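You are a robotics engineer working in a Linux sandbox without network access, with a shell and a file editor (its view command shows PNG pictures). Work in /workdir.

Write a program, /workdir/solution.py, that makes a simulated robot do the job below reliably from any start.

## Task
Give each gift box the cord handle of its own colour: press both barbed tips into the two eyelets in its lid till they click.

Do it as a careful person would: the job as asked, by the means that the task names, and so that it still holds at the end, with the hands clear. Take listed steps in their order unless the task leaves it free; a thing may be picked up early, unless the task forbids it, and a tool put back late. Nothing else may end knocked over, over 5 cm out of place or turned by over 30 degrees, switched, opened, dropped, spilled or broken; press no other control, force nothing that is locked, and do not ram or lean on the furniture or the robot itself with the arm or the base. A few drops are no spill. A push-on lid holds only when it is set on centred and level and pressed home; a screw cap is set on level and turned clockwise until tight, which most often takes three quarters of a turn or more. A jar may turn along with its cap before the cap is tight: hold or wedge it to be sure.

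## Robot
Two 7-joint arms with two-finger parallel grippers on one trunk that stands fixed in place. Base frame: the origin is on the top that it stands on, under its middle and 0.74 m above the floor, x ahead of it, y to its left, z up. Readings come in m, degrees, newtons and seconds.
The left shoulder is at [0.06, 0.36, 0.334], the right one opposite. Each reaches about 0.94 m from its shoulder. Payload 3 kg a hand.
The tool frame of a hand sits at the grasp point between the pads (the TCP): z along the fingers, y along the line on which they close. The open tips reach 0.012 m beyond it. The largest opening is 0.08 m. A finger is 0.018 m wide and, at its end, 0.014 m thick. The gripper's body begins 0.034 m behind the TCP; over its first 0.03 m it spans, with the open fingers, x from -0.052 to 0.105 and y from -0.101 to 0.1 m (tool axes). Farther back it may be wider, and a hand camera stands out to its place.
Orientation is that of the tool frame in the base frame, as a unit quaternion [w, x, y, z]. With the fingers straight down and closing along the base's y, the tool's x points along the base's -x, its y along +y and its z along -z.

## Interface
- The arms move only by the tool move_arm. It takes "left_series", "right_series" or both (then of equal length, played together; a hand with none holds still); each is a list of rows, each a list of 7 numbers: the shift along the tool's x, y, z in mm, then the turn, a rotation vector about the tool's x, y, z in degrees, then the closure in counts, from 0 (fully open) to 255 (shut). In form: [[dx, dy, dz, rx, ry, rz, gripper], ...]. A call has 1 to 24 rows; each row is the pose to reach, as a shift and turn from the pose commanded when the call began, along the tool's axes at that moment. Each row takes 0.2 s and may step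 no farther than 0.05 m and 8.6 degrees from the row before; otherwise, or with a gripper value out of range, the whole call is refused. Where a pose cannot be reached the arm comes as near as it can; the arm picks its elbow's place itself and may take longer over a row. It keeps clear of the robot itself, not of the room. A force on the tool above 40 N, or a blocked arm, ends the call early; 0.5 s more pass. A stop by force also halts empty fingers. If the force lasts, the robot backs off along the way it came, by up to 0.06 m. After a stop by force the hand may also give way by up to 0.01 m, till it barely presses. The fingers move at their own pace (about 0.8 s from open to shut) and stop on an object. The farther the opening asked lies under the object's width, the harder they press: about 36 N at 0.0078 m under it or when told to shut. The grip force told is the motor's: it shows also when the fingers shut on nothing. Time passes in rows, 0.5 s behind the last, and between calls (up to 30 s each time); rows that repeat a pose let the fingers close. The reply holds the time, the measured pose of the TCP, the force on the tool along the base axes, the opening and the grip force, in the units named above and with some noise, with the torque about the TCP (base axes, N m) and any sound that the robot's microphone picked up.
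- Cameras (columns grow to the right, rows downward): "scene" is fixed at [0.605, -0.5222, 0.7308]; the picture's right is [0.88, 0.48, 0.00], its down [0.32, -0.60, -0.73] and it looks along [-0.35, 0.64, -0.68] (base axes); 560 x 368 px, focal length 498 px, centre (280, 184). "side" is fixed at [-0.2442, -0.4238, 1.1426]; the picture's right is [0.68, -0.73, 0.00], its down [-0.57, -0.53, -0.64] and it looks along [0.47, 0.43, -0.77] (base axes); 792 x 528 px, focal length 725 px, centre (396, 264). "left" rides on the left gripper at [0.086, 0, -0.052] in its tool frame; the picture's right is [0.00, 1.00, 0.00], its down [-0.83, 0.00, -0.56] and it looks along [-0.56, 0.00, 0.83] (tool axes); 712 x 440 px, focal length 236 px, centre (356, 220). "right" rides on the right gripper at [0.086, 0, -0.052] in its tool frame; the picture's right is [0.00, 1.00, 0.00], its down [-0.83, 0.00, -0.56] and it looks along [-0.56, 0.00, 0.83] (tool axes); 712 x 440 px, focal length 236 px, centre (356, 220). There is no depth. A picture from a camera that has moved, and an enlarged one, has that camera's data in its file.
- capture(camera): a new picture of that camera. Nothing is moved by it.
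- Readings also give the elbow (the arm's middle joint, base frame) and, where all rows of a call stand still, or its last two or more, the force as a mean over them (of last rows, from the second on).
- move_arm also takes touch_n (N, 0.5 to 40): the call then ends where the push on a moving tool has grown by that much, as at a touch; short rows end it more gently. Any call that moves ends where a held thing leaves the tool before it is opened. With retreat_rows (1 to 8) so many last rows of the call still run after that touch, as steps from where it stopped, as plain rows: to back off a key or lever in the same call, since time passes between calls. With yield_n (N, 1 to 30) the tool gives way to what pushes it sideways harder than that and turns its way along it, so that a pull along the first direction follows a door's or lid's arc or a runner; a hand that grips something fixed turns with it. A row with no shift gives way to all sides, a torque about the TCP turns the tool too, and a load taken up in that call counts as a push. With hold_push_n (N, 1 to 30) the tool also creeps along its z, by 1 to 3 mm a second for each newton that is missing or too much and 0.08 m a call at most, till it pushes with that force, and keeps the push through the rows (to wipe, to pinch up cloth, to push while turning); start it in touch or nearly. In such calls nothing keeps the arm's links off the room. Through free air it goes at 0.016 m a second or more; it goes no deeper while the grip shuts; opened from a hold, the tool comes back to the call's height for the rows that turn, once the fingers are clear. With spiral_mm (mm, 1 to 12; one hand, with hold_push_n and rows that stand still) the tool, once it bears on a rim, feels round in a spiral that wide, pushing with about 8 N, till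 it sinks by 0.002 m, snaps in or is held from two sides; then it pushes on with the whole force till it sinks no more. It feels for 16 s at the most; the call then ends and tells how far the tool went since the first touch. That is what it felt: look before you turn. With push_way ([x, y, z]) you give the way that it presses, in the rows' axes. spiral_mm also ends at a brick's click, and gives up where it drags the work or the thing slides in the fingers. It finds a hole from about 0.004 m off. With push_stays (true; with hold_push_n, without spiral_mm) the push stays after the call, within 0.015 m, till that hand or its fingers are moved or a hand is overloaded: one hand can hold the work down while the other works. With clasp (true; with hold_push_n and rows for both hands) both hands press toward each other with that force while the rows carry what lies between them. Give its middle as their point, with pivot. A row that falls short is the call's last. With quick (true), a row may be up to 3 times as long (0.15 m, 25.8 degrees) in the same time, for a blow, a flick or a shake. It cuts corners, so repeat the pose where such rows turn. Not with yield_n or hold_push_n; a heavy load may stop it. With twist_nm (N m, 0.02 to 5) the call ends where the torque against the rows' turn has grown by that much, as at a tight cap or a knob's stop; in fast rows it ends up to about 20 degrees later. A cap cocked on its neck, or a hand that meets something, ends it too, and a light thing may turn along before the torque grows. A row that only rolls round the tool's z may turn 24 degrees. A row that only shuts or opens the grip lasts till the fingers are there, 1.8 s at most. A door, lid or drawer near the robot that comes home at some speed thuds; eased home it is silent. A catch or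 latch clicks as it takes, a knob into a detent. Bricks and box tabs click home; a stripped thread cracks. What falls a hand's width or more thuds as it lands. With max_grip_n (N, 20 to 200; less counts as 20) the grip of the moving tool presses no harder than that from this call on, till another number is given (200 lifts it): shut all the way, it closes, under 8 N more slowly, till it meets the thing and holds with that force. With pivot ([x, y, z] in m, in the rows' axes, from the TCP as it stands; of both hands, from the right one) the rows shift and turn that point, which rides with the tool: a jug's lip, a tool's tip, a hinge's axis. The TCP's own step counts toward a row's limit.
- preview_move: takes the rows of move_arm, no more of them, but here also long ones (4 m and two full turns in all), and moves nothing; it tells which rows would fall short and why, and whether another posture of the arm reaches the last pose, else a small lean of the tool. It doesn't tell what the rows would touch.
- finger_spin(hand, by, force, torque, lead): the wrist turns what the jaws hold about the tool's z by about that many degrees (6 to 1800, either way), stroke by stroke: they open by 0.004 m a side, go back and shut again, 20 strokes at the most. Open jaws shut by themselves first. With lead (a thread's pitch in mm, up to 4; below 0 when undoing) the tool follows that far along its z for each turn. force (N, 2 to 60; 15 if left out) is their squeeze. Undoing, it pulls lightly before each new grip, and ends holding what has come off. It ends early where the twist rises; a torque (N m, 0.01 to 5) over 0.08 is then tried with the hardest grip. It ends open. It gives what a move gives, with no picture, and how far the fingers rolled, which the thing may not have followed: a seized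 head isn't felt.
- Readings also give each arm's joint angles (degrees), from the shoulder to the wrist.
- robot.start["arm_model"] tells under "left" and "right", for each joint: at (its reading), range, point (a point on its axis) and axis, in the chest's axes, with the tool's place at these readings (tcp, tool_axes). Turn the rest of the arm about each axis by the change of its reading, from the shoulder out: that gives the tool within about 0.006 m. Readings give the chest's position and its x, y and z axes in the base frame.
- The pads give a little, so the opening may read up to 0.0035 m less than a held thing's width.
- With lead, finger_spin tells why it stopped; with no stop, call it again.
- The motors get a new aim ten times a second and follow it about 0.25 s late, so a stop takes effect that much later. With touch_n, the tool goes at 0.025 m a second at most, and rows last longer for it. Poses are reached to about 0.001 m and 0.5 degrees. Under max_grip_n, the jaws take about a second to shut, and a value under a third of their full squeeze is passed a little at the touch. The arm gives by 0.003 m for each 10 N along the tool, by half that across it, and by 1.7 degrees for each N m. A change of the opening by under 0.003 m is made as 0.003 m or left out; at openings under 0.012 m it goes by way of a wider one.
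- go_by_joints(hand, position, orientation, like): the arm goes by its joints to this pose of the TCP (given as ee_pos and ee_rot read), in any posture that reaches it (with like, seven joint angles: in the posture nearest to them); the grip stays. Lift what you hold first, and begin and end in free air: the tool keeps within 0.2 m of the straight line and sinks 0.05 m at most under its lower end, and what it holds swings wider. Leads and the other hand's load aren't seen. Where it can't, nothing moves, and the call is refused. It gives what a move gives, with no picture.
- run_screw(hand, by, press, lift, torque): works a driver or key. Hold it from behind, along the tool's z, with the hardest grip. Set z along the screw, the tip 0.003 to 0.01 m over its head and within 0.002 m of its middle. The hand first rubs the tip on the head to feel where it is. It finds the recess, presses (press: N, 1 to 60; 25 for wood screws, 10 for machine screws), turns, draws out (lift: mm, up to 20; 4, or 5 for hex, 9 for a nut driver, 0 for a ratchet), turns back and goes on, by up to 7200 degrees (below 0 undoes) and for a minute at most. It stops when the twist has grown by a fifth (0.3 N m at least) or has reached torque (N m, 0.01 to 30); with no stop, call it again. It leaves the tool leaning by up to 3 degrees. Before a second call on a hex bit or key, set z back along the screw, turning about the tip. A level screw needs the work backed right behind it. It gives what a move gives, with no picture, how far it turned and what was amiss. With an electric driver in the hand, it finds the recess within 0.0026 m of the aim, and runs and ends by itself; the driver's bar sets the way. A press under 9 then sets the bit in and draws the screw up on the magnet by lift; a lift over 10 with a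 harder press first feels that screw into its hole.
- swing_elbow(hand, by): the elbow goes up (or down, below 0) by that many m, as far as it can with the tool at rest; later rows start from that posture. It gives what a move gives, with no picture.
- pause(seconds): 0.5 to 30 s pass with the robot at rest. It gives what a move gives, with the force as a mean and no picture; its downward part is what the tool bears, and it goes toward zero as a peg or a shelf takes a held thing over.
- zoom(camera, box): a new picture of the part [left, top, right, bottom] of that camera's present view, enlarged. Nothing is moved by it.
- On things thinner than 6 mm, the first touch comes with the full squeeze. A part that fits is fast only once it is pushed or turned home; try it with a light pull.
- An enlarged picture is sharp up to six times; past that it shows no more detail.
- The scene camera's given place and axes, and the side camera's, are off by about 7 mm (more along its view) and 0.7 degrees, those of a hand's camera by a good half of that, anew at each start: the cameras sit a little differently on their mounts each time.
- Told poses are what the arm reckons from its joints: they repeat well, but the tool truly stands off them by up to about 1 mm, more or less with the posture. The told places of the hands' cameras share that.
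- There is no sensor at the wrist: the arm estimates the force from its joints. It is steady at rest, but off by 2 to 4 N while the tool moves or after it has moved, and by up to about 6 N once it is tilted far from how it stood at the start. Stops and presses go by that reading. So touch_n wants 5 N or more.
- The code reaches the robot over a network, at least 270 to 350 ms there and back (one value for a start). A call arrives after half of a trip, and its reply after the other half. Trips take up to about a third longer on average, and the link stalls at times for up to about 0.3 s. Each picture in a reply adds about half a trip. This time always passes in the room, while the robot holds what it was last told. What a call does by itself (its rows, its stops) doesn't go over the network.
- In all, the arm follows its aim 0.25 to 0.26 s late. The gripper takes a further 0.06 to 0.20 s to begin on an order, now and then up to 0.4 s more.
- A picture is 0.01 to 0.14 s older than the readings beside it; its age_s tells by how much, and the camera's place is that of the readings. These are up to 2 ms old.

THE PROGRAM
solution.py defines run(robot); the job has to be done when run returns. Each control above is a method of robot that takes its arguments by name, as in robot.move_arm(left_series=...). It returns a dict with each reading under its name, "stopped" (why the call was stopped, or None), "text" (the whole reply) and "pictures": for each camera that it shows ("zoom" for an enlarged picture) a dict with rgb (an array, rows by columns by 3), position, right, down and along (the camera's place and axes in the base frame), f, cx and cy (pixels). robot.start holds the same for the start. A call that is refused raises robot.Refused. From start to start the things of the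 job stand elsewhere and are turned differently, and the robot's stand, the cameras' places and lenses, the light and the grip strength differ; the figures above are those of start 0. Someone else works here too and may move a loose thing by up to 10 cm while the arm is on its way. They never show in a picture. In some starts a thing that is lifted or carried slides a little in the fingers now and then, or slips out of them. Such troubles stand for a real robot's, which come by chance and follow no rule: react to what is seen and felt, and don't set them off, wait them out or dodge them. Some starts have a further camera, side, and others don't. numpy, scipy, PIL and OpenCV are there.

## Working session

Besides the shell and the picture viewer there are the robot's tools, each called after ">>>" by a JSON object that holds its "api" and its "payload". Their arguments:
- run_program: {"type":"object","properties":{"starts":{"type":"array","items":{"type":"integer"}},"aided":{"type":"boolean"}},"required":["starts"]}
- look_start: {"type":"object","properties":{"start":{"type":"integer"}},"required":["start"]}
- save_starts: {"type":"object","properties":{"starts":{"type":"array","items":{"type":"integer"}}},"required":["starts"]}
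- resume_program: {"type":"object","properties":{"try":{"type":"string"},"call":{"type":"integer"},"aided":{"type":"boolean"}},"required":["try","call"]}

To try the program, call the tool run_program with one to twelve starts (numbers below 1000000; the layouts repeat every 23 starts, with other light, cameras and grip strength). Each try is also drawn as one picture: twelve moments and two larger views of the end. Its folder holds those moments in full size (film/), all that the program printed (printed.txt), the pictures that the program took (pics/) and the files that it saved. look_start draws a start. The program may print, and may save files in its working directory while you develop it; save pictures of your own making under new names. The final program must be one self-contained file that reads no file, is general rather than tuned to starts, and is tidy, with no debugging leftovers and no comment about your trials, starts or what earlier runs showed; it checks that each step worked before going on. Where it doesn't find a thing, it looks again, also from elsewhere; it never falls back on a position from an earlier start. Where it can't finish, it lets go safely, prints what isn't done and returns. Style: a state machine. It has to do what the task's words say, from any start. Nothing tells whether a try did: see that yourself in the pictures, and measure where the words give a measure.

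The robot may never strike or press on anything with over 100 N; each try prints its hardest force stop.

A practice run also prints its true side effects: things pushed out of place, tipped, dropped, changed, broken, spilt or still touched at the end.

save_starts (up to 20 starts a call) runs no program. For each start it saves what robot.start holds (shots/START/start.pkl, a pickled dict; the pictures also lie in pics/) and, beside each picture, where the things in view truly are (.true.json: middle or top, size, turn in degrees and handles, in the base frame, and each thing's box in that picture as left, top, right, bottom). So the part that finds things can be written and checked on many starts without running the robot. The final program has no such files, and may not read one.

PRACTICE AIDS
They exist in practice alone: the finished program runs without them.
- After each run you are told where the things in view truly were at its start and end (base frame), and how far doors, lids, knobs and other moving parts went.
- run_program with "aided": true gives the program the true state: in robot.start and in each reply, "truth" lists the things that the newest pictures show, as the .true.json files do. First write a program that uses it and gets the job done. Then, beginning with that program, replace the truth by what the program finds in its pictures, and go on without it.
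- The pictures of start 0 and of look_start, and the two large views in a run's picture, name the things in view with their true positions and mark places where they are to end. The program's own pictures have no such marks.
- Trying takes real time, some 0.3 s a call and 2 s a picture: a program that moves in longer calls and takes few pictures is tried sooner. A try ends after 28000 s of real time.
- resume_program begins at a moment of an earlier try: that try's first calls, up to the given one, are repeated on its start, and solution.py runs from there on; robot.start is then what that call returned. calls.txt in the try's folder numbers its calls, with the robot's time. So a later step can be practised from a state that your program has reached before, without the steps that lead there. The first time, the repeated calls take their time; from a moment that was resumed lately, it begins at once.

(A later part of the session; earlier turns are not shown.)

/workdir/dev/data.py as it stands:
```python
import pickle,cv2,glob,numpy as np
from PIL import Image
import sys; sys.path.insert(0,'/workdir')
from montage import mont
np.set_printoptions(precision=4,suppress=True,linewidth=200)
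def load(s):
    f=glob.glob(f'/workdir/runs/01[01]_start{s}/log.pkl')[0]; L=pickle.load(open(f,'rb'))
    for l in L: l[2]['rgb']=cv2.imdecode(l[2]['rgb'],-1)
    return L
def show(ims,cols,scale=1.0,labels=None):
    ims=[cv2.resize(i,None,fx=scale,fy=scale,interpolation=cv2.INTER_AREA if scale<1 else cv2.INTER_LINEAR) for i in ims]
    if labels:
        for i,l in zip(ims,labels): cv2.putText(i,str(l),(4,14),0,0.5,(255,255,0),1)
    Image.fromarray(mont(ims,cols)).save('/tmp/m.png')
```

```bash
cd /workdir && cat src/e_job.py
```

```text
# ---------------------------------------------------------------- the job

class Job:
    """The state machine: each state is a method that returns the next one, or None at the end."""

    def __init__(self, robot):
        self.arms = [Arm(robot, side) for side in ("right", "left")]
        self.world = World()
        self.plan = None
        self.tip = None
        self.hold = None
        self.taken_at = None
        self.eyelet = None
        self.seen_from = None
        self.felt_lid = LID_Z
        self.tried = []
        self.refused = []
        self.misses = 0
        self.looks = 0
        self.reseats = 0
        self.regrips = 0
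        self.creep = 0.0

    @property
    def box(self):
        return self.tip.box

    @property
    def idle_arm(self):
        return self.arms[self.arm is self.arms[0]]

    @property
    def open_boxes(self):
        return [box for box in self.world.boxes if box.empty and box.mishaps < PATIENCE]

    # Moves and looks that several states use.

    def rise(self, z):
        if self.arm.place[2] < z - 0.005:
            self.arm.follow([at_height(self.arm.pose, z)])

    def travel(self, joints, load=None):
        """Bring the working arm to a posture; tell whether it got there."""
        self.arm.parked = False
        for attempt in range(4):
            ways = routes(self.world, self.arm, self.arm.joints, joints, load)
            if not ways and load is None:
                self.rise(min(self.arm.place[2] + 0.1, 0.45))
            elif ways and all(self.arm.swing_to(stop) for stop in ways[attempt % len(ways)][1]):
                return True
            elif not ways or self.arm.reply.get("stopped"):
                break
        return False

    def park(self):
        if not self.arm.parked:
            self.rise(0.2)
            self.arm.parked = self.travel(PARK_JOINTS)

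    def work_with(self, arm):
        if arm is not self.arm:
            self.park()
            self.arm = arm

    def go_to_any(self, poses):
        """Bring the empty hand to the easiest of these poses; the earlier ones are preferred."""
        plans = rate(self.world, self.arm, [([pose], 0.3 * k, None) for k, pose in enumerate(poses)])
        plans = easiest(replace(plan, cost=plan.cost + effort(self.arm.joints, plan.joints[0])) for plan in plans)
        return any(self.travel(plan.joints[0]) for plan in plans[:2])

    def overview(self, x, y, z):
        """A view of the table from a camera place high over it, or None."""
        if self.go_to_any([pose_with(CAMERA_AT, np.array([x, y, z]), angle, -20.0) for angle in (0.0, 15.0, -15.0)]):
            return self.arm.look(np.array([x - 0.02, y, 0.0]), 0.61 * z)
        return None

    def boxes_moved(self, view, boxes):
        """Find boxes by outline and eyelets; tell whether one stands far from where it was, and note its new place."""
        moved = False
        for box in boxes:
            seen = find_box(view, box.hue, self.world.chart_foot + 0.02)
            if seen is None:
                continue
            seen.angle, seen.seated = box.angle + wrap(2 * (seen.angle - box.angle)) / 2, box.seated
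            is_sure = settle_on_eyelets(view, seen, 0.014) == len(box.empty)
            if is_sure and (length(seen.middle - box.middle) > 0.014 or abs(wrap(seen.angle - box.angle)) > 10.0):
                box.middle, box.angle, moved = seen.middle, seen.angle, True
        return moved

    def check_boxes(self):
        """Look at the boxes with both hands' cameras; tell whether they still stand where they were."""
        views = self.idle_arm.look(self.box.middle, 0.2), self.arm.look()
        return not any([self.boxes_moved(view, self.open_boxes) for view in views])

    def find_tip_again(self, radius):
        """Look closely where the chosen tip was; tell whether it is still about there."""
        old = self.tip
        traces = Traces(self.arm.look(old.middle, radius), self.box, self.world.boxes, old.middle, radius, radius / 110)
        guesses = [np.r_[(old.grip + (GRIP_BACK + ahead) * heading(angle))[:2], angle]
                   for ahead, angle in product((0.0, 0.006), old.angle + np.array([0.0, -22.0, 22.0]))]
        tip = max(map(traces.tip_near, guesses), key=lambda tip: tip.score)
        if tip.score < 0.7 or tip.is_apart_from(old) or abs(wrap(tip.angle - old.angle)) > 35.0:
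            return False
        self.tip = tip
        return True

    def see_hold(self):
        """How the tip sits between the fingers, or None if it isn't seen there."""
        arm = self.arm
        return fit_hold(arm.look(arm.place + arm.turn @ self.hold.middle, 0.028), arm.place, arm.turn, self.hold)

    def still_held(self):
        """Check that the tip is in the fingers, and note how it sits there now."""
        if self.arm.holds:
            self.hold = self.see_hold() or replace(self.hold, is_seen=False)
        return self.arm.holds

    def over_eyelet(self, height):
        """The pose that has the nose so high over the place that is to be tried."""
        angle, off = self.plan.poses[-3, 3], SEARCH[self.misses]
        shift = off[0] * heading(angle) + off[1] * heading(angle + 90.0) + height * UP
        return self.hold.upright(self.eyelet + shift, angle)

    def way_to_hover(self):
        """Down to over the eyelet; where there is room, by a way that leaves the slack cord lying to one side."""
        hover, across = self.over_eyelet(HOVER), heading(self.box.angle + 90.0)
        across = across * np.sign(across @ heading(hover[3]))
        for far in (0.05, 0.04, 0.03, -0.05, -0.04, -0.03) if any(self.box.seated) else ():
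            aside = hover + np.r_[far * across, 0.0, 0.0]
            way = [raised(aside, 0.05), raised(aside, -0.005), hover]
            if all(map(self.is_free, way)) and self.has_room(way, 0.004):
                return way
        return [hover]

    def is_free(self, pose):
        return np.isfinite(self.world.hand_cost(self.arm, *frames([pose]), slack=0.003)[0])

    def has_room(self, poses, slack=0.0):
        """Whether the arm, from the posture that it has now, keeps off its limits and the room on this way."""
        arm = self.arm
        return np.isfinite(rehearse(self.world, arm, arm.joints[None], np.array([[arm.pose, *poses]]), slack)[1][0])

    def set_out(self, plan, load=None):
        """Go to a plan's first pose; tell whether the rest of it can be followed from there."""
        rest = plan.poses[1:]
        return self.travel(plan.joints[0], load) and self.has_room(rest, 0.004) and self.arm.reaches(rest)

    def glide(self, poses, **options):
        """Go through the poses for as long as there is room for the arm; tell whether the last was reached."""
        return all(self.has_room([pose], 0.012) and self.arm.follow([pose], **options) for pose in poses)

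    def sight_eyelet(self, view):
        """Note where a view shows the eyelet, at the height that the lid is taken to have; tell whether it does."""
        seen = find_eyelet(view, self.eyelet, 0.008)
        if seen is None or np.median(tint(view.sample(seen + 0.01 * RING[None]), self.box.hue)) < 0.4:
            return False
        self.eyelet, self.seen_from = seen, view.origin
        return True

    def tries_at(self, tip):
        return [plan for plan in self.tried if not tip.is_apart_from(plan.about)]

    def untried(self, plans):
        return [plan for plan in plans if not any(plan.is_like(old) for old in self.refused)]

    def another_way(self):
        self.refused.append(self.plan)
        self.box.tried.append(self.plan)
        return self.carry

    def mishap(self, state):
        self.box.mishaps += 1
        return state

    def set_down(self, regrip):
        """Lay the held tip on the table, or else as low as the hand can go; tell the plan that was followed."""
        world, arm, box = self.world, self.arm, self.box
        self.rise(0.13 if any(box.seated) else CARRY_Z)
        self.refused = []
        plans = plan_lay_down(world, self.arms, arm, self.hold, box, regrip)
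        plans += plan_put_back(world, arm, self.taken_at, box)
        while arm.holds and len(self.refused) < 4:
            plan = next(iter(reached_from(world, arm.joints, self.untried(plans), box, 34)), None)
            if plan is None:
                break
            if self.set_out(plan, box) and self.glide(plan.poses[1:-3], stride=0.025):
                arm.follow(plan.poses[-3:-2], touch_n=10.0)
                box.tried += [plan] if self.regrips else []
                return plan
            self.refused.append(plan)
        lower = list(takewhile(self.is_free, (at_height(arm.pose, z) for z in np.arange(arm.place[2], 0.04, -0.01))))
        if arm.holds and lower:
            arm.follow(lower[-1:], touch_n=10.0)
        return None

    # The states.

    def start(self):
        """Take both hands up and out of the way."""
        for arm in self.arms:
            arm.set_opening(OPENING)
            arm.follow([at_height(arm.pose, 0.45) - [0.06, 0, 0, 0, 0]])
        for self.arm in self.arms[::-1]:
            self.park()
        return self.find_boxes

    def find_boxes(self):
        """Find the boxes by their colours and their eyelets."""
        world = self.world
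        for place in VIEWPOINTS:
            view = self.overview(*place)
            for hue in [] if view is None else vivid_hues(view):
                box = find_box(view, hue, 1.0) if all(abs(wrap(hue - box.hue)) > 25 for box in world.boxes) else None
                if box and settle_on_eyelets(view, box, 0.016):
                    world.boxes.append(box)
            if len(world.boxes) >= USUAL_BOXES:
                break
        if not world.boxes:
            return self.finish
        world.chart_foot = max(box.corners()[:, 0].max() for box in world.boxes)
        return self.calibrate

    def calibrate(self):
        """Find how each hand's camera sits on its mount, from views of the eyelets."""
        for arm in self.arms:
            self.work_with(arm)
            for _ in range(3):
                view = self.overview(*VIEWPOINTS[0])
                if view is None:
                    continue
                self.boxes_moved(view, self.world.boxes)
                views, middle = [view], np.mean([box.middle for box in self.world.boxes], 0)
                for far, angle, tilt in CALIBRATION_VIEWS:
                    if self.go_to_any([looking_at(middle, far + more, angle + turn, tilt)
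                                       for more, turn in product((0.0, 0.04), (0.0, 10.0, -10.0))]):
                        views.append(arm.look())
                mount = fit_mount(views, np.array([box.eyelet(which) for box in self.world.boxes for which in (0, 1)]))
                if mount is not None:
                    arm.mount = mount
                    break
        return self.survey

    def survey(self):
        """See where the boxes stand and the loose tips lie now."""
        world = self.world
        if not self.open_boxes:
            return self.finish
        world.tips = []
        for place in VIEWPOINTS:
            view = self.overview(*place)
            if view is None:
                continue
            self.boxes_moved(view, world.boxes)
            for box in world.boxes:
                settle_on_eyelets(view, box, 0.012)
                traces = Traces(view, box, world.boxes, np.array([0.1, 0.0, 0.0]), 0.55, 0.0015)
                known = [tip for tip in world.tips if tip.box is box]
                tips = [tip for tip in traces.tips() if tip.front[0] < world.chart_foot + 0.02
                        and all(tip.is_apart_from(other) for other in known)]
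                world.tips += sorted(tips, key=lambda tip: len(self.tries_at(tip)))[:len(box.empty) - len(known)]
                if not known:
                    world.cords[box] = traces.places
            if all(any(tip.box is box for tip in world.tips) for box in self.open_boxes):
                break
        return self.choose

    def choose(self):
        """Pick a tip, a hand and a way to take it; a handle that is half in comes first, a troublesome one last."""
        world, plans = self.world, []
        for box in self.open_boxes:
            tips = [tip for tip in world.tips if tip.box is box]
            plans += plan_handle(world, self.arms, box, tips) if tips else []
        costs = {tip: crowding(world, tip) - 4.0 * any(tip.box.seated) + 2.0 * max(tip.box.mishaps - 5, 0)
                 for tip in world.tips}
        for plan in plans:
            repeats = sum(0.5 + 3.0 * plan.is_like(old) for old in self.tries_at(plan.about))
            plan.cost += costs[plan.about] + repeats + 0.2 * (plan.arm is not self.arm)
        if plans:
            self.plan = easiest(plans)[0]
            self.tip = self.plan.about
            self.tried.append(self.plan)
            self.work_with(self.plan.arm)
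            return self.sweep if self.plan.is_sweep else self.approach
        for box in self.open_boxes:
            box.mishaps += PATIENCE // 2
        self.work_with(self.idle_arm)
        return self.survey

    def sweep(self):
        """With the fingers shut, push a tip that no hand can take out to where there is room."""
        arm, poses = self.arm, self.plan.poses
        if not (self.set_out(self.plan) and arm.follow(poses[1:2])):
            return self.mishap(self.choose)
        if self.check_boxes():
            arm.grip(0.0)
            self.glide(poses[2:], touch_n=8.0)
            self.rise(0.12)
        return self.mishap(self.let_go)

    def approach(self):
        """Come down over the tip, checking on the way that it and the boxes are where they were."""
        plan, arm, first = self.plan, self.arm, self.tip
        self.regrips, self.creep = 0, 0.0
        if not (self.set_out(plan) and arm.follow(plan.poses[1:2])):
            return self.mishap(self.choose)
        if not (self.check_boxes() and self.find_tip_again(0.09)):
            return self.mishap(self.survey)

        def grasp():
            return grasp_pose(self.tip, plan.poses[3, 3] + wrap(self.tip.angle - first.angle), plan.poses[3, 4])

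        if not (self.is_free(grasp()) and self.glide([raised(grasp(), 0.035)]) and self.find_tip_again(0.05)):
            return self.mishap(self.let_go)
        arm.follow([raised(grasp(), 0.02), grasp()], touch_n=12.0)
        return self.grasp if length(arm.place - grasp()[:3]) < 0.005 else self.mishap(self.let_go)

    def grasp(self):
        """Shut the fingers on the sleeve and lift it; a tip that they have to turn into line takes a second squeeze."""
        arm = self.arm
        is_askew = abs(wrap(2 * (arm.pose[3] - self.tip.angle))) / 2 > 6.0
        for width in (0.008, CAGE, 0.0) if is_askew else (0.0,):
            arm.grip(width)
        if not arm.holds:
            return self.mishap(self.let_go)
        self.hold, self.taken_at, self.refused = Hold.of(self.tip, arm.place, arm.turn), arm.pose, []
        self.rise(0.05)
        if not self.still_held():
            return self.mishap(self.let_go)
        self.creep += 0.6 * (self.hold.stick_out - BARB_LENGTH - GRIP_BACK)
        return self.carry

    def carry(self):
        """Take the tip toward an eyelet, if it sits well in the fingers and there is a way."""
        world, arm, box = self.world, self.arm, self.box
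        if arm.holds:
            self.rise(0.13 if any(box.seated) else CARRY_Z)
        if not self.still_held():
            return self.mishap(self.let_go)
        if box.mishaps >= PATIENCE or len(self.refused) > 3 or not (self.hold.is_seen or box.mishaps > 5):
            return self.put_away
        self.check_boxes()
        if not self.hold.is_fit_to_press:
            return self.lay_down
        plans = plan_press(world, arm, self.hold, box, lay_outs(world, self.arms, box))
        plans = reached_from(world, arm.joints, self.untried(plans), box, 10)
        if least_cost(plans) > (100.0 if self.regrips else 14.0):
            return self.lay_down
        self.plan, self.misses, self.looks, self.reseats = plans[0], 0, 0, 0
        return self.locate_eyelet if self.set_out(self.plan, box) else self.another_way()

    def locate_eyelet(self):
        """Measure the eyelet with this hand's own camera on the way down, and bring the barb over it."""
        arm, box, which = self.arm, self.box, self.plan.about
        if not self.still_held():
            return self.mishap(self.let_go)
        if not (self.check_boxes() and self.hold.is_fit_to_press):
            return self.mishap(self.carry)
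        way = list(self.plan.poses[1:-3])
        while way and not arm.sees(box.eyelet(which)):
            if not self.glide([way.pop(0)], stride=0.025):
                return self.another_way()
        view = arm.look(box.middle, 0.06)
        settle_on_eyelets(view, box, 0.018)
        self.eyelet = box.eyelet(which)
        if not self.sight_eyelet(view):
            return self.mishap(self.another_way())
        return self.line_up if self.glide(way + self.way_to_hover(), stride=0.025) else self.another_way()

    def line_up(self):
        """From close by, correct the eyelet's place across the line of sight.

        Where that line crosses the first one well off the lid's height, the arm misjudges its own pose here.
        """
        arm = self.arm
        if not self.still_held():
            return self.mishap(self.let_go)
        view, side = arm.look(self.eyelet, 0.022), arm.turn[:, 1] * LEVEL
        seen = find_eyelet(view, self.eyelet, 0.022)
        if seen is not None:
            first, second = nearest_points(self.seen_from, self.eyelet, view.origin, seen)
            if length(second - first) < 0.002 and 0.0015 < abs(second[2] - self.eyelet[2]) < 0.007:
                self.eyelet = second
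            elif abs(side @ (seen - self.eyelet)) < 0.0017:
                self.eyelet = self.eyelet + side * (side @ (seen - self.eyelet))
        if not self.hold.is_seen:
            return self.another_way()
        return self.brush if self.hold.is_fit_to_press else self.aim

    def brush(self):
        """Circle the barb round the eyelet just over the lid, so that no slack cord is left under the sleeve."""
        low = self.over_eyelet(0.0015)
        ring = [low + np.r_[0.01 * heading(low[3] + angle), 0.0, 0.0] for angle in range(-180, 211, 30)]
        way = [raised(low, 0.006), low, *filter(self.is_free, ring), raised(low, 0.003)]
        if self.is_free(low) and self.has_room(way, 0.008):
            self.arm.follow(way, stride=0.012)
        return self.aim if self.still_held() else self.mishap(self.let_go)

    def aim(self):
        """Set the barb upright just over the eyelet, anew for as long as it shifts in the fingers."""
        for _ in range(4):
            before, seat = self.hold, self.over_eyelet(-BARB_LENGTH)
            if not (before.is_fit_to_press and self.is_free(raised(seat, LID_Z - self.eyelet[2]))):
                return self.mishap(self.carry)
            if not (self.has_room([seat], 0.008) and self.arm.follow([self.over_eyelet(AIM_HEIGHT)], stride=0.012)):
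                break
            if not self.still_held():
                return self.mishap(self.let_go)
            if self.hold.is_like(before):
                return self.press
        return self.another_way()

    def press(self):
        """Push down in short steps till the barb clicks.

        The arm's give tells how hard it bears. The lid stops the barb dead; in the eyelet it sinks on under the load.
        """
        arm = self.arm
        top, at_rest = arm.place[2], arm.read("wrist_force")
        height = top + (arm.turn @ self.hold.nose)[2] - self.eyelet[2]
        asked, gone, give, sunk, inside = 0.0, 0.0, 0.0, 0.0, False
        for step in (0.006, *[0.002] * 3, *[0.003] * 6):
            free = arm.nudge(SIDE_GIVE * (arm.read("wrist_force") - at_rest) * LEVEL * inside - step * UP)
            advance = top - arm.place[2] - gone
            sunk += advance * (give > 0.001)
            asked, gone, give = asked + step, gone + advance, give + step - advance
            inside = gone - height > (0.001 if sunk > 0.0008 else 0.0055)
            if "snap" in arm.reply["text"]:
                arm.nudge(-0.0025 * UP)
                arm.nudge(max(asked + 0.0015 - (top - arm.place[2]), 0.0) * UP)
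                self.box.seated[self.plan.about], self.box.tried = True, []
                return self.let_go
            has_slid = gone - height > 0.015 or arm.place[2] - finger_drop(arm.pose[4]) < self.eyelet[2] + 0.002
            if not free or has_slid or give > (0.0075 + 0.001 * self.reseats if inside else 0.0034):
                break
        if inside and give > 0.002 and self.reseats < 3 and arm.holds:
            arm.nudge((give - 0.001) * free * UP)
            return self.reseat
        arm.nudge((asked + max(AIM_HEIGHT - height, 0.0)) * UP)
        self.misses += 1
        self.felt_lid = self.eyelet[2] + height - gone
        if inside or self.misses == len(SEARCH) or abs(self.felt_lid - LID_Z) > 0.007:
            self.box.tried.append(self.plan)
            return self.mishap(self.put_away)
        is_news = not self.looks or abs(self.felt_lid - self.eyelet[2]) > 0.0012
        return self.look_again if is_news and self.looks < 3 else self.aim

    def look_again(self):
        """After a miss, measure the eyelet anew from straight above, at the height where the lid was felt."""
        self.eyelet, self.misses, self.looks = np.r_[self.eyelet[:2], self.felt_lid], 0, self.looks + 1
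        if self.glide([self.over_eyelet(0.07)], stride=0.02) and self.sight_eyelet(self.arm.look(self.eyelet, 0.03)):
            return self.line_up if self.glide(self.way_to_hover(), stride=0.02) else self.another_way()
        return self.mishap(self.another_way())

    def reseat(self):
        """With the barb part way in, let the tip stand free, and take hold of it as it stands."""
        arm = self.arm
        self.reseats += 1
        arm.grip(CAGE)
        standing = self.see_hold()
        if standing is not None:
            self.eyelet = self.eyelet + arm.turn[:, 1] * LEVEL * (standing.nose[1] - self.hold.nose[1])
        self.hold.nose = self.hold.nose - max(self.hold.stick_out - BARB_LENGTH - GRIP_BACK, 0.0) * self.hold.axis
        arm.follow([self.over_eyelet(-0.007)], stride=0.012)
        arm.grip(0.0)
        return self.press if arm.holds else self.mishap(self.let_go)

    def lay_down(self):
        """Lay the tip flat where the fingers can take a better hold of it."""
        self.plan = self.set_down(regrip=self.regrips < 3)
        return self.mishap(self.regrip if self.plan and self.plan.about and self.arm.holds else self.let_go)

    def put_away(self):
        """Lay the tip flat in order to look at everything anew."""
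        self.set_down(regrip=False)
        return self.mishap(self.let_go)

    def regrip(self):
        """With the tip lying between them, open the fingers a little, lift them off its cord and lean them over.

        A tip that its cord holds askew creeps forward under the squeeze, so it is taken nearer to its barb.
        """
        arm, take = self.arm, self.plan.poses[-2]
        self.tip, self.regrips = self.plan.about, self.regrips + 1
        arm.grip(CAGE)
        arm.follow([raised(arm.pose, 0.004), raised(take, 0.005)], touch_n=12.0)
        self.find_tip_again(0.03)
        ahead = np.clip(self.creep + abs(wrap(self.tip.angle - self.plan.about.angle)) / 8000, -0.002, 0.007)
        better = grasp_pose(self.tip, *take[3:]) + np.r_[ahead * heading(self.tip.angle), 0.0, 0.0]
        take = better if self.is_free(better) else take
        arm.follow([raised(take, 0.005), take], touch_n=12.0)
        return self.grasp if length(arm.place - take[:3]) < 0.005 else self.let_go

    def let_go(self):
        """Open the fingers and draw the hand back along them, then up."""
        arm = self.arm
        arm.grip(OPENING)
        if arm.place[2] < 0.12 and self.is_free(backed_off(arm.pose)):
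            arm.follow([backed_off(arm.pose)], stride=0.015)
        self.rise(0.2)
        return self.survey

    def recover(self):
        """After a step that broke off: put down what is held and look at everything anew."""
        if not self.world.boxes:
            return self.find_boxes
        return self.put_away if self.arm.holds else self.let_go

    def finish(self):
        """Take the hands out of the way."""
        for self.arm in (self.arm, *self.arms):
            self.park()
        return None

    def report(self):
        if not self.world.boxes:
            print("Not done: no gift box was found.")
        for box in self.world.boxes:
            if box.empty:
                print(f"Not done: {len(box.empty)} of 2 tips aren't in the box at {box.middle[:2].round(2)}.")


def run(robot):
    job = Job(robot)
    state, fallbacks = job.start, [job.finish, job.let_go] + [job.recover] * MOST_FAULTS
    while state:
        try:
            state = state()
        except Exception as fault:
            print(f"The step {state.__name__} broke off: {fault}")
            state = fallbacks.pop() if fallbacks else None
    job.report()
```

```bash
cd /workdir && ls runs | tail -15; cat lg.sh; ./lg.sh 039_start45 0 400 170 | head -150
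```

```text
038_start14
038_start15
038_start18
039_start14
039_start35
039_start36
039_start37
039_start38
039_start39
039_start40
039_start41
039_start42
039_start43
039_start44
039_start45
#!/bin/bash
# lg.sh run from to : condensed log between call numbers
awk -v a=${2:-0} -v b=${3:-99999} '{ if (match($0,/#[0-9]+/)) n=substr($0,RSTART+1,RLENGTH-1)+0; if (n>=a && n<=b) print }' /workdir/runs/$1/log.txt | grep -vE "zoom|capture|cpu|is in reach" | sed 's/ n[0-9]* \[[^]]*\]//; s/like \[[^]]*\]//; s/  */ /g' | cut -c1-${4:-170}
start @0.0 #0
 #1 1.5 move_arm r -> [0.4957 0.0568 0.4503] F [-0.5 -0.1 -0.3] w 0.0287 q [38. 8. 6. 92. -1. 81. 44.]
 #2 2.9 move_arm l -> [0.3506 0.4356 0.4501] F [-0.6 -0.2 -0.4] w 0.0277 q [-10. -48. -3. 142. -2. 85. -12.]
 #3 5.1 go_by_joints l -> [0.2992 0.3603 0.6857] F [ 1.1 -0.9 -0.5] w 0.0277 q [ -0. -40. 0. 100. 0. 120. 0.]
 #4 7.4 go_by_joints r -> [ 0.2995 -0.3606 0.6853] F [0.1 0.7 1.8] w 0.0287 q [ -0. -40. 0. 100. -0. 120. -0.]
find_boxes @7.4 #4
 #5 9.7 go_by_joints r -> [ 0.3629 -0.0001 0.4215] F [ 0.7 -0.6 0.5] w 0.0287 q [ 43. -7. 1. 112. 14. 90. 42.]
 boxes -84 [0.4205 0.3052] 62.8 [0 0] m0; -27 [0.4228 0.1035] 88.0 [0 0] m0; 135 [ 0.4137 -0.0974] 73.1 [0 0] m0
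calibrate @9.7 #6
 #7 11.3 go_by_joints r -> [ 0.3631 -0.0001 0.4219] F [0.6 0.5 0.7] w 0.0287 q [ 43. -7. 1. 112. 14. 90. 42.]
 #9 14.3 go_by_joints r -> [0.3642 0.1037 0.1631] F [-2.2 2.1 2.9] w 0.0287 q [ 60. 13. -2. 131. -25. 30. 79.]
 #11 17.7 go_by_joints r -> [0.408 0.0884 0.2433] F [-0.8 1.9 -0.4] w 0.0287 q [ 51. 17. 2. 107. -2. 71. -2.]
 #13 20.1 go_by_joints r -> [0.4433 0.1036 0.1747] F [-0.4 0.7 1. ] w 0.0287 q [45. 30. 1. 99. 18. 70. 36.]
 #15 22.9 go_by_joints r -> [0.4081 0.1197 0.2427] F [ 0.6 1.3 -0.5] w 0.0287 q [ 52. 12. -1. 118. 20. 47. 93.]
 #17 26.9 go_by_joints r -> [ 0.2989 -0.3607 0.6855] F [-0.4 0.4 0.1] w 0.0287 q [ 0. -40. 0. 100. 0. 120. -0.]
 #18 29.3 go_by_joints l -> [ 0.3625 -0.0003 0.4213] F [ 1.2 0.8 -0.4] w 0.0277 q [ 43. -7. 1. 112. 14. 90. 42.]
 #20 32.6 go_by_joints l -> [0.3644 0.1038 0.1627] F [2.3 0.5 0.4] w 0.0277 q [ 33. -9. 6. 162. -30. 18. 67.]
 #22 35.3 go_by_joints l -> [0.4084 0.0882 0.2428] F [-0.2 0.3 -0.6] w 0.0277 q [ 32. -10. 2. 145. 21. 48. 74.]
 #24 38.0 go_by_joints l -> [0.4435 0.1038 0.1748] F [-0.6 1. 0. ] w 0.0277 q [ 30. 11. 0. 128. 13. 64. 21.]
 #26 40.4 go_by_joints l -> [0.4074 0.1198 0.2429] F [ 1.8 -0.2 -0.8] w 0.0277 q [ 32. -7. 4. 138. -5. 63. -16.]
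 mounts [ 1.1294 0.126 0.895 4.6829 -5.5464 4.7418] [-2.0538 3.3853 -0.7947 -6.5452 2.655 -0.4487]
survey @40.4 #27
 #28 43.5 go_by_joints l -> [ 0.3626 -0.0004 0.422 ] F [ 0. -0.1 0. ] w 0.0277 q [ 40. -8. 4. 112. 14. 90. 42.]
 boxes -84 [0.4196 0.3004] 62.5 [0 0] m0; -27 [0.4211 0.1003] 87.8 [0 0] m0; 135 [ 0.4115 -0.0997] 73.1 [0 0] m0
 tips -84 [0.268 0.078 0.006] -16 s1.20 c0; -84 [0.285 0.136 0.006] -15 s1.20 c0; -27 [ 0.254 -0.039 0.006] -7 s1.09 c0; -27 [0.263 0.02 0.006] -9 s1.08 c0; 135 [0.239 0.
choose @43.5 #29
 #30 69.5 go_by_joints l -> [0.2989 0.36 0.686 ] F [ 0.5 0.9 -0.9] w 0.0277 q [ 0. -40. -0. 100. 0. 120. 0.]
 plan right hue -84 cost 5.6 first [ 0.25 0.084 0.34 164.074 -50. ] last [ 0.25 0.084 0.016 164.074 -50. ] about 
approach @69.5 #30
 #31 72.9 go_by_joints r -> [0.2495 0.0838 0.3397] F [-2.2 0.8 3.4] w 0.0287 q [ 84. -6. 0. 131. -52. 75. -57.]
 #33 75.4 move_arm r -> [0.2491 0.083 0.1265] F [-3.1 2.9 3.4] w 0.0287 q [ 84. 17. -3. 134. -62. 58. -35.]
 tip [0.268 0.0784 0.0063] -> along 0.7 side 1.2 turn -2 s1.31
 #37 78.4 move_arm r -> [0.2511 0.0845 0.0504] F [-3.4 1.4 4.6] w 0.0287 q [ 83. 29. -3. 129. -64. 55. -27.]
 tip [0.2688 0.0787 0.0063] -> along -0.5 side -0.1 turn 1 s1.32
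 #39 81.1 move_arm r -> [0.2501 0.0843 0.0169] F [-3.4 2.2 4.8] w 0.0287 q [ 83. 34. -3. 127. -66. 53. -24.]
grasp @81.1 #39
 #40 82.9 move_arm r -> [0.2501 0.0841 0.0168] F [-3.3 2.1 4.8] w 0.0116 q [ 83. 34. -3. 127. -67. 53. -24.]
 #41 83.9 move_arm r -> [0.25 0.0843 0.0498] F [-3.2 2.2 5.3] w 0.0116 q [ 83. 29. -3. 129. -65. 55. -27.]
 hold [11.9188 0. 30.482 ] 49.9 -> [12.0046 -0.8631 30.589 ] 49.9 y-0.4
carry @83.9 #42
 #43 87.3 move_arm r -> [0.2494 0.0832 0.3408] F [-2.6 1.8 3.8] w 0.0116 q [ 80. -6. 3. 130. -51. 76. -57.]
 hold [12.0046 -0.8631 30.589 ] 49.9 -> [12.0435 -1.0437 30.6374] 49.9 y-0.4
 #47 95.9 go_by_joints r -> [0.2522 0.3432 0.3197] F [-0.8 2. 0.6] w 0.0116 q [ 78. 33. -6. 74. 8. 71. -65.]
 plan right hue -84 cost 5.4 first [ 0.252 0.343 0.32 135. 5.066] last [ 0.411 0.29 0.151 60. 40.066] about 1
locate_eyelet @95.9 #48
 hold [12.0435 -1.0437 30.6374] 49.9 -> [11.4398 -0.5043 29.8874] 49.9 y-0.4
 #52 99.5 move_arm r -> [0.2526 0.3434 0.2395] F [-1. 0.2 1.3] w 0.0116 q [ 75. 35. -3. 84. 12. 57. -68.]
 #53 101.1 move_arm r -> [0.3166 0.3319 0.2287] F [-1.2 -0.6 1.6] w 0.0116 q [ 72. 33. -6. 90. 23. 46. -59.]
 #55 103.3 move_arm r -> [0.3716 0.3261 0.1947] F [0.1 1.2 2.4] w 0.0116 q [ 70. 35. -5. 96. 33. 26. -51.]
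 #56 104.9 move_arm r -> [0.42 0.3237 0.1452] F [-0.5 -0.1 2.1] w 0.0116 q [ 72. 44. -8. 95. 39. 8. -37.]
 #57 106.1 move_arm r -> [0.4298 0.3245 0.1189] F [-1.6 0.1 3.1] w 0.0116 q [ 72. 49. -7. 93. 43. -2. -34.]
 boxes -84 [0.4189 0.3013] 62.5 [0 0] m0; -27 [0.4211 0.1003] 87.8 [0 0] m0; 135 [ 0.4115 -0.0997] 73.1 [0 0] m0
 eyelet [0.4355 0.3332 0.0605] felt 0.0605
line_up @106.1 #57
 hold [11.4398 -0.5043 29.8874] 49.9 -> [12.1249 -0.338 30.754 ] 49.9 y-0.8
 boxes -84 [0.4189 0.3013] 62.5 [0 0] m0; -27 [0.4211 0.1003] 87.8 [0 0] m0; 135 [ 0.4115 -0.0997] 73.1 [0 0] m0
 eyelet [0.436 0.3329 0.0605] felt 0.0605
brush @106.1 #59
 #60 111.8 move_arm r -> [0.4301 0.3238 0.096 ] F [-1.4 0.8 2.3] w 0.0116 q [ 70. 52. -4. 92. 46. -4. -37.]
 hold [12.1249 -0.338 30.754 ] 49.9 -> [11.6967 0.1138 30.2236] 49.9 y-0.4
aim @111.8 #61
 #62 115.1 move_arm r -> [0.4302 0.3241 0.0963] F [-0.6 2. 1.7] w 0.0116 q [ 70. 52. -4. 92. 46. -4. -37.]
 hold [11.6967 0.1138 30.2236] 49.9 -> [12.012 -0.0293 30.6192] 49.9 y-0.4
press @115.1 #63
 #64 117.0 move_arm r -> [0.4311 0.3242 0.0908] F [-0.7 1.7 2.9] w 0.0116 q [ 70. 52. -3. 91. 46. -4. -38.]
 #65 118.2 move_arm r -> [0.4309 0.3245 0.089 ] F [-0.6 2.7 3.6] w 0.0116 q [ 70. 52. -3. 91. 45. -4. -38.]
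 #66 119.4 move_arm r -> [0.4311 0.3246 0.0884] F [-0.5 1.9 6.4] w 0.0116 q [ 70. 53. -3. 91. 45. -4. -38.]
 #67 120.6 move_arm r -> [0.4311 0.3245 0.0875] F [-0.4 0.3 8.4] w 0.0116 q [ 69. 53. -3. 91. 45. -5. -38.]
 #68 121.8 move_arm r -> [0.4309 0.3244 0.0851] F [-1.8 -0.3 7.7] w 0.0116 q [ 69. 53. -2. 91. 45. -5. -38.]
 #69 123.0 move_arm r -> [0.431 0.3245 0.0844] F [-1.1 0.9 10.2] w 0.0116 q [ 69. 53. -2. 91. 45. -6. -38.]
 #70 124.2 move_arm r -> [0.4309 0.3244 0.0835] F [-2.2 -0.2 13.7] w 0.0116 q [ 68. 53. -1. 90. 45. -6. -38.]
 #71 125.3 move_arm r -> [0.4309 0.3244 0.0836] F [0.3 4. 3.8] w 0.0116 q [ 69. 53. -2. 90. 45. -5. -38.]
 eyelet [0.436 0.3329 0.0605] felt 0.0605
reseat @125.3 #71
 #72 127.3 move_arm r -> [0.4311 0.3234 0.0826] F [0.2 2.4 1.6] w 0.0185 q [ 68. 53. -2. 91. 45. -5. -38.]
 hold [12.012 -0.0293 30.6192] 49.9 -> [11.4125 0.2955 29.8741] 49.9 y-0.2
 #74 130.8 move_arm r -> [0.43 0.3246 0.0849] F [-0.5 2.4 3. ] w 0.0185 q [ 70. 53. -4. 91. 45. -4. -37.]
 #75 132.6 move_arm r -> [0.4301 0.3246 0.0848] F [-0.3 2.2 3. ] w 0.0116 q [ 70. 53. -4. 91. 45. -4. -37.]
 eyelet [0.4358 0.3331 0.0605] felt 0.0605
press @132.6 #75
 #76 133.8 move_arm r -> [0.4305 0.3251 0.0847] F [-2.9 -0.1 12.1] w 0.0116 q [ 70. 53. -3. 91. 45. -5. -38.]
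 #77 135.0 move_arm r -> [0.4305 0.3251 0.0846] F [-2.1 1.7 14.4] w 0.0116 q [ 69. 53. -2. 91. 45. -6. -38.]
 #78 136.2 move_arm r -> [0.4305 0.3251 0.0844] F [-2.2 1.3 15.6] w 0.0116 q [ 69. 53. -2. 91. 45. -6. -38.]
 #79 137.4 move_arm r -> [0.4304 0.3247 0.0845] F [-0.1 3.7 3.1] w 0.0116 q [ 70. 53. -3. 91. 45. -5. -37.]
 eyelet [0.4358 0.3331 0.0605] felt 0.0605
reseat @137.4 #79
 #80 139.0 move_arm r -> [0.4299 0.3243 0.0834] F [0.1 0.6 2.1] w 0.0185 q [ 70. 53. -3. 91. 45. -5. -37.]
 hold [11.9059 -0.0293 30.4931] 49.9 -> [11.8746 -1.1492 30.4541] 49.9 y0.0
 #82 142.4 move_arm r -> [0.4313 0.3235 0.0844] F [-0.3 1.7 1.5] w 0.0185 q [ 69. 53. -3. 91. 45. -4. -37.]
 #83 144.0 move_arm r -> [0.4313 0.3235 0.0844] F [-0.4 1.8 1.6] w 0.0116 q [ 69. 53. -3. 91. 45. -4. -37.]
 eyelet [0.4367 0.3325 0.0605] felt 0.0605
press @144.0 #83
 #84 145.2 move_arm r -> [0.4313 0.3238 0.0844] F [-0.7 -0.4 11.3] w 0.0116 q [ 69. 53. -2. 91. 45. -5. -38.]
 #85 146.3 move_arm r -> [0.4314 0.324 0.0842] F [-1. 0.5 13.8] w 0.0116 q [ 68. 53. -2. 91. 45. -5. -38.]
 #86 147.6 move_arm r -> [0.4316 0.3247 0.0841] F [-1.6 -0.1 15.4] w 0.0116 q [ 68. 53. -1. 90. 45. -6. -38.]
 #87 148.7 move_arm r -> [0.431 0.3235 0.0842] F [-0.4 3.4 4.3] w 0.0116 q [ 69. 53. -2. 91. 44. -5. -37.]
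 eyelet [0.4367 0.3325 0.0605] felt 0.0605
reseat @148.7 #87
 #88 150.3 move_arm r -> [0.4312 0.3226 0.0834] F [-0.2 1.5 1.8] w 0.0185 q [ 68. 53. -2. 91. 44. -5. -38.]
 hold [11.9059 -0.0293 30.4931] 49.9 -> [10.7134 0.8761 31.1719] 48.1 y0.5
 #90 153.8 move_arm r -> [0.4309 0.3238 0.0845] F [0.1 1.1 3.6] w 0.0185 q [ 70. 53. -3. 91. 44. -5. -37.]
 #91 155.4 move_arm r -> [0.4311 0.3238 0.0847] F [0.6 2.2 3.5] w 0.0116 q [ 70. 53. -3. 91. 44. -5. -37.]
 eyelet [0.4359 0.333 0.0605] felt 0.0605
press @155.4 #91
 #92 156.6 move_arm r -> [0.4312 0.3243 0.0846] F [-1.5 0.2 11.4] w 0.0116 q [ 69. 53. -2. 91. 44. -5. -37.]
 #93 157.8 move_arm r -> [0.4315 0.3251 0.0843] F [ 1.6 0. 14.6] w 0.0116 q [ 69. 53. -2. 91. 44. -6. -37.]
 #94 159.0 move_arm r -> [0.4315 0.3252 0.084 ] F [ 1.1 -1.2 17.6] w 0.0116 q [ 69. 53. -2. 90. 44. -6. -37.]
 #95 160.2 move_arm r -> [0.4313 0.3249 0.0834] F [-0.3 0.3 18.8] w 0.0116 q [ 68. 54. -1. 90. 44. -6. -38.]
 #96 161.4 move_arm r -> [0.4309 0.3237 0.0961] F [1.5 2. 1.7] w 0.0116 q [ 70. 52. -4. 92. 44. -4. -36.]
 eyelet [0.4359 0.333 0.0605] felt 0.0524
put_away @161.4 #96
 #97 163.6 move_arm r -> [0.4311 0.3239 0.3399] F [-0.5 1.5 2.1] w 0.0116 q [ 91. 30. -32. 96. 32. 21. -19.]
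 #98 175.9 go_by_joints r -> [0.37 0.1199 0.3501] F [-1.7 1.9 0.2] w 0.0116 q [ 70. 6. -16. 108. 12. 70. -13.]
 #99 177.8 go_by_joints r -> [ 0.3102 -0.0845 0.3198] F [-1. 1.3 1.4] w 0.0116 q [ 66. 3. -15. 118. -6. 109. -8.]
 #101 179.5 move_arm r -> [ 0.3103 -0.0832 0.2446] F [-1.4 0.6 -0.5] w 0.0116 q [ 65. 9. -14. 123. -5. 98. -8.]
 #102 181.7 move_arm r -> [ 0.2649 -0.1604 0.1149] F [-1.8 0.3 0.6] w 0.0116 q [ 63. 12. -13. 143. -6. 75. -7.]
 #103 183.5 move_arm r -> [ 0.2291 -0.223 0.0426] F [-1. 1.3 0.2] w 0.0116 q [ 64. 18. -16. 154. -6. 58. -8.]
 #104 185.2 move_arm r -> [ 0.2295 -0.2239 0.0185] F [-0.5 0.3 0.9] w 0.0116 q [ 63. 23. -14. 153. -5. 54. -8.]
let_go @185.2 #104
 #105 187.0 move_arm r -> [ 0.2296 -0.224 0.0185] F [-0.4 0.5 0.3] w 0.0284 q [ 63. 23. -14. 153. -5. 54. -8.]
 #106 189.0 move_arm r -> [ 0.2523 -0.184 0.0816] F [-2.3 -0.4 0.4] w 0.0284 q [ 64. 15. -14. 147. -6. 68. -7.]
 #107 190.6 move_arm r -> [ 0.2529 -0.1846 0.2001] F [-1.6 -1.4 -0.7] w 0.0284 q [ 63. -4. -14. 147. -9. 87. -6.]
survey @190.6 #107
 #108 192.8 go_by_joints r -> [0.363 0.0006 0.4215] F [-0.4 0.7 -0.4] w 0.0284 q [ 45. -7. -1. 112. 14. 90. 42.]
 boxes -84 [0.4195 0.3013] 62.4 [0 0] m2; -27 [0.4209 0.1015] 87.6 [0 0] m0; 135 [ 0.411 -0.0985] 72.9 [0 0] m0
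 tips -84 [ 0.223 -0.246 0.006] -120 s1.24 c0; -84 [ 0.289 -0.147 0.006] 88 s1.23 c0; -27 [ 0.254 -0.037 0.006] -7 s1.15 c0; -27 [0.262 0.021 0.006] -10 s1.15 c0; 135 [0.
choose @192.8 #109
 plan right hue -27 cost 4.8 first [ 0.244 0.024 0.34 170.291 -36. ] last [ 0.244 0.024 0.016 170.291 -36. ] about 
approach @192.8 #109
 #110 216.5 go_by_joints r -> [0.2434 0.0244 0.3396] F [-2.3 1.2 4.2] w 0.0284 q [ 76. -22. 1. 144. -41. 62. -72.]
 #112 219.0 move_arm r -> [0.2444 0.0247 0.1268] F [-2.6 1.4 4.8] w 0.0284 q [ 70. 5. 2. 149. -64. 40. -42.]
 tip [0.2623 0.0213 0.0063] -> along 0.5 side -0.6 turn 2 s1.29
 #116 222.0 move_arm r -> [0.2433 0.0243 0.0515] F [-3.1 0.7 3.6] w 0.0284 q [ 75. 19. -3. 144. -76. 36. -29.]
 tip [0.2627 0.0212 0.0063] -> along -0.0 side 0.5 turn -0 s1.31
 #118 224.7 move_arm r -> [0.2447 0.0235 0.0166] F [-2.7 2.5 4.3] w 0.0284 q [ 75. 25. -4. 142. -81. 34. -24.]
grasp @224.7 #118
 #119 226.5 move_arm r -> [0.2446 0.0234 0.0164] F [-2.7 2.5 4.2] w 0.0116 q [ 75. 25. -4. 142. -81. 34. -24.]
 #120 227.5 move_arm r -> [0.2449 0.0234 0.0503] F [-1.6 3. 2.9] w 0.0116 q [ 74. 19. -3. 144. -77. 35. -29.]
 hold [18.5696 -0. 25.9508] 36.0 -> [18.5692 -0.5268 25.9505] 36.0 y0.4
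carry @227.5 #121
 #122 232.6 move_arm r -> [0.244 0.0239 0.3401] F [-3. 2.3 4.1] w 0.0116 q [ 77. -23. 0. 145. -42. 62. -73.]
 hold [18.5692 -0.5268 25.9505] 36.0 -> [18.7831 -0.7387 26.211 ] 36.0 y0.4
 #126 240.9 go_by_joints r -> [0.2325 0.0426 0.3196] F [-0.2 1.1 0.2] w 0.0116 q [ 88. -23. -26. 145. 10. 50. -78.]
 plan right hue -27 cost 5.5 first [ 0.233 0.043 0.32 135. 19.039] last [ 0.389 0.015 0.139 60. 54.039] about 0
locate_eyelet @240.9 #127
 hold [18.7831 -0.7387 26.211 ] 36.0 -> [18.2972 -0.4861 25.6234] 36.0 y0.0
 #131 246.2 move_arm r -> [0.233 0.0425 0.2402] F [ 0.7 0.4 -0.3] w 0.0116 q [ 93. -15. -32. 150. 24. 38. -92.]
 #132 247.8 move_arm r -> [0.2999 0.0446 0.2279] F [0.9 1.3 1.3] w 0.0116 q [ 95. -10. -39. 150. 46. 28. -97.]
 #133 249.4 move_arm r -> [0.3533 0.0494 0.1949] F [0.1 2.6 1.8] w 0.0116 q [ 98. 2. -44. 144. 95. 24. -122.]
 #135 251.5 move_arm r -> [0.4032 0.0553 0.1451] F [-0.6 3.1 3.2] w 0.0116 q [ 100. 19. -48. 138. 136. 30. -138.]
```

```bash
cd /workdir && cat dev/sh.py; python dev/sh.py 039_start45 4 1.0 "55<=n<=96"
```

```text
import sys,pickle,cv2,numpy as np,glob
sys.path.insert(0,'/workdir/dev')
from data import show
def shots(run):
    S=pickle.load(open(glob.glob(f'/workdir/runs/{run}')[0]+'/shots.pkl','rb'))
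    for s in S: s['pic']['rgb']=cv2.imdecode(s['pic']['rgb'],-1)
    return S
if __name__=='__main__':
    # sh.py run cols scale filter(expr on s)
    S=[s for s in shots(sys.argv[1]) if eval(sys.argv[4],dict(s,np=np,r=s['args'][1] if s['args'] else 0))]
    show([s['pic']['rgb'] for s in S],int(sys.argv[2]),float(sys.argv[3]),['%d %s'%(s['n'],s['state']) for s in S]); print(len(S))
7
```

```bash
cd /workdir && sed -n 1,200p src/a_head.py
```

```text
"""Give each gift box the cord handle of its own colour.

A tip is taken off the table with leaning fingers, turned barb-down and pressed
into an eyelet till it clicks. While the first tip is carried to its box, the
second is laid out on the table where a hand can take it next.

Lengths are in m and angles in degrees. A hand pose is (x, y, z, heading, tilt).
"""
from dataclasses import dataclass, field, replace
from itertools import product, takewhile

import cv2
import numpy as np
from scipy.ndimage import gaussian_filter1d, map_coordinates
from scipy.optimize import least_squares, minimize
from scipy.spatial.transform import Rotation

# The things.
USUAL_BOXES = 3
BOX_HALF = np.array([0.060, 0.0375, 0.030])
LID_Z = 0.0605
LID_AREA = 4 * BOX_HALF[0] * BOX_HALF[1]
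EYELET_GAP = 0.072
EYELET_RADIUS = 0.0035
SLEEVE_LENGTH = 0.024
SLEEVE_RADIUS = 0.0063
BARB_LENGTH = 0.012
TIP_LENGTH = SLEEVE_LENGTH + BARB_LENGTH
CORD_LENGTH = 0.21
# A tip's outline: how far behind the nose, and how far from the axis.
TIP_PROFILE = np.array([(0, 0), (0, 1.55), (4, 2.9), (4, 2.2), (8, 2.9), (8, 2.2), (12, 2.9),
                        (12, 5.15), (13, 6.0), (31.1, 6.0), (36.15, 3.05), (36.15, 0)]) / 1000

# The robot.
POLE = ((0.0, 0.0, 0.1), (-0.17, 0.0, 0.8), 0.03)
LINK_RADIUS = 0.065
CAMERA_AT = np.array([0.086, 0.0, -0.052])
CAMERA_AXES = np.array([[0.0, 1.0, 0.0], [-0.827, 0.0, -0.562], [-0.562, 0.0, 0.827]]).T
SIDE_GIVE = 0.0001  # m per N
PARK_JOINTS = np.array([0.0, -40.0, 0.0, 100.0, 0.0, 120.0, 0.0])

# The method.
GRIP_BACK = 0.019
HEEL_BACK = 0.088
OPENING = 0.028
CAGE = 0.018
CARRY_Z = 0.34
LAY_OUT = 0.165
TRAIL = 0.18
HANG_AHEAD = 0.02
HOVER = 0.028
AIM_HEIGHT = 0.005
BARB_UP = 22.0
SLANTS = (43.0, 50.0, 36.0)
# Fingers that close askew on a lying tip turn it into line: the angles, with what they cost.
SKEWS = {0.0: 0.0, -13.0: 1.0, 13.0: 1.0, -25.0: 4.0, 25.0: 4.0}
# How far from its cord's way a tethered tip may be laid; turned farther, it may get the cord between the pads.
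LAY_TURNS = (0, 15, -15, 30, -30, 60, -60, 100, -100)
DOUBLING_TURNS = (125, -125, 140, -140)
PRESS_HEADINGS = np.arange(-150.0, 151.0, 10.0)
# The second tip lands and is drawn into line by its taut cord: how far out from the eyelet the hand is,
# how high, how much more upright, and how much of its swing is left.
LAY_OUT_PATH = ((0.195, 0.32, 35, 1.0), (0.195, 0.24, 30, 1.0), (0.12, 0.228, 22, 0.7),
                (0.06, 0.195, 12, 0.4), (0.01, 0.145, 5, 0.1))
# Camera places for a view of the table; distance, heading and tilt for views of the eyelets.
VIEWPOINTS = ((0.30, 0.0, 0.50), (0.24, 0.2, 0.40), (0.24, -0.2, 0.40), (0.42, 0.15, 0.42), (0.42, -0.15, 0.42))
CALIBRATION_VIEWS = ((0.2, 0.0, 15.0), (0.27, 55.0, -15.0), (0.2, 0.0, -25.0), (0.27, -55.0, -15.0))
# Where to feel for an eyelet, try after try: ahead of and to the left of where it was seen.
SEARCH = 0.0024 * np.array([(0, 0), (-1, 0), (1, 0), (-2, 0), (2, 0),
                            (-0.5, 0.8), (0.5, -0.8), (0.5, 0.8), (-0.5, -0.8)])
DETOUR_COST = 3.0
HAND_OVER_COST = 5.0
SWEEP_COST = 9.0
PATIENCE = 24
MOST_FAULTS = 5

UP = np.array([0.0, 0.0, 1.0])
SIDE = np.array([0.0, 1.0, 0.0])
LEVEL = np.array([1.0, 1.0, 0.0])


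# ---------------------------------------------------------------- geometry

def heading(angle):
    """Level unit vector(s) at this angle from the base's x."""
    a = np.radians(angle)
    return np.stack([np.cos(a), np.sin(a), np.zeros_like(a)], -1)


RING = heading(np.arange(0.0, 360.0, 30.0))


def bearing(vector):
    return float(np.degrees(np.arctan2(vector[1], vector[0])))


def length(vector):
    return np.sqrt(np.einsum("...i,...i", vector, vector))


def unit(vector):
    return vector / length(vector)[..., None]


def wrap(angle):
    return (angle + 180.0) % 360.0 - 180.0


def lean(angle, tilt):
    """Tool axes with the fingers leaning from straight down toward a heading, the camera behind them."""
    ahead, side = heading(angle), heading(np.add(angle, 90.0))
    t = np.radians(tilt)[..., None]
    x = -np.cos(t) * ahead - np.sin(t) * UP
    z = np.sin(t) * ahead - np.cos(t) * UP
    return np.stack([x, np.broadcast_to(side, x.shape), z], -1)


def frames(poses):
    poses = np.asarray(poses, float)
    return poses[..., :3], lean(poses[..., 3], poses[..., 4])


def pose_with(tool_point, place, angle, tilt):
    """The pose that brings a point of the tool frame to a place."""
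    return np.r_[place - lean(angle, tilt) @ tool_point, angle, tilt]


def raised(pose, by):
    return pose + np.r_[0.0, 0.0, by, 0.0, 0.0]


def at_height(pose, z):
    return raised(pose, z - pose[2])


def backed_off(pose):
    """The pose drawn back along the fingers and a little up."""
    return pose + np.r_[0.025 * UP - 0.06 * lean(*pose[3:])[:, 2], 0.0, 0.0]


def finger_drop(tilt):
    """How far the fingers' lowest edge is under the TCP."""
    return heading(abs(tilt)) @ (0.012, 0.009, 0.0)


def looking_at(target, distance, angle, tilt):
    """The pose that has the target in the middle of the hand camera's picture."""
    return pose_with(CAMERA_AT + distance * CAMERA_AXES[:, 2], target, angle, tilt)


def spin_of(turns):
    """The rotation vectors of rotation matrices, in radians."""
    sine = (turns[..., [2, 0, 1], [1, 2, 0]] - turns[..., [1, 2, 0], [2, 0, 1]]) / 2
    size = length(sine) + 1e-12
    return sine * (np.arctan2(size, (np.einsum("...ii", turns) - 1) / 2) / size)[..., None]


def nearest_points(start, through, other_start, other_through):
    """Where two lines come nearest to each other: a point on the first and one on the second."""
    way, other_way = through - start, other_through - other_start
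    far, other_far = np.linalg.lstsq(np.c_[way, -other_way], other_start - start, rcond=None)[0]
    return start + far * way, other_start + other_far * other_way


def block_distance(points, centre, angle, half):
    x, y, z = np.moveaxis(points - centre, -1, 0)
    cos, sin = np.cos(np.radians(angle)), np.sin(np.radians(angle))
    out = np.abs([cos * x + sin * y, cos * y - sin * x, z]) - np.reshape(half, (3,) + (1,) * x.ndim)
    return np.sqrt((np.maximum(out, 0.0) ** 2).sum(0)) + np.minimum(out.max(0), 0.0)


def rod_distance(points, start, end, radius):
    offset, way = points - np.asarray(start, float), np.subtract(end, start)
    along, size = offset @ way, way @ way + 1e-12
    share = np.clip(along / size, 0.0, 1.0)
    return np.sqrt(np.abs(np.einsum("...i,...i", offset, offset) + share * (share * size - 2 * along))) - radius


def block_skin(low, high, spacing=21.0):
    """Points all over a block's faces, as spheres of no radius."""
    ticks = [np.linspace(a, b, int(np.ceil((b - a) / spacing)) + 1) for a, b in zip(low, high)]
    grid = np.array(list(product(*ticks)))
    skin = grid[((grid == low) | (grid == high)).any(1)]
    return np.c_[skin, np.zeros(len(skin))]


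def hand_spheres():
    """The hand, its camera and the wrist as (x, y, z, radius) in the tool frame; the fingers are apart."""
    body = [block_skin((-17, -102, -60), (17, 102, -34)), block_skin((-28, -102, -110), (28, 102, -70)),
            block_skin((-52, -17, -83), (-30, 17, -45)), block_skin((75, -14, -84), (110, 14, -49)),
            [(x, 0, -105 + 0.4 * x, 8) for x in (40, 55, 70)],
            [(0, 0, z, 48) for z in (-130, -165, -200, -235)],
            [(0, y, -145, 25) for y in (-70, 70)]]
    gap = OPENING * 500
    fingers = [(x, side * (gap + y), z, 0) for x in (-9, 9) for side in (-1, 1)
               for y, z in ((0, 12), (14, 12), (14, -6), (26, -24))]
    return np.vstack(body) / 1000, np.array(fingers) / 1000


HAND_BODY, HAND_FINGERS = hand_spheres()
```

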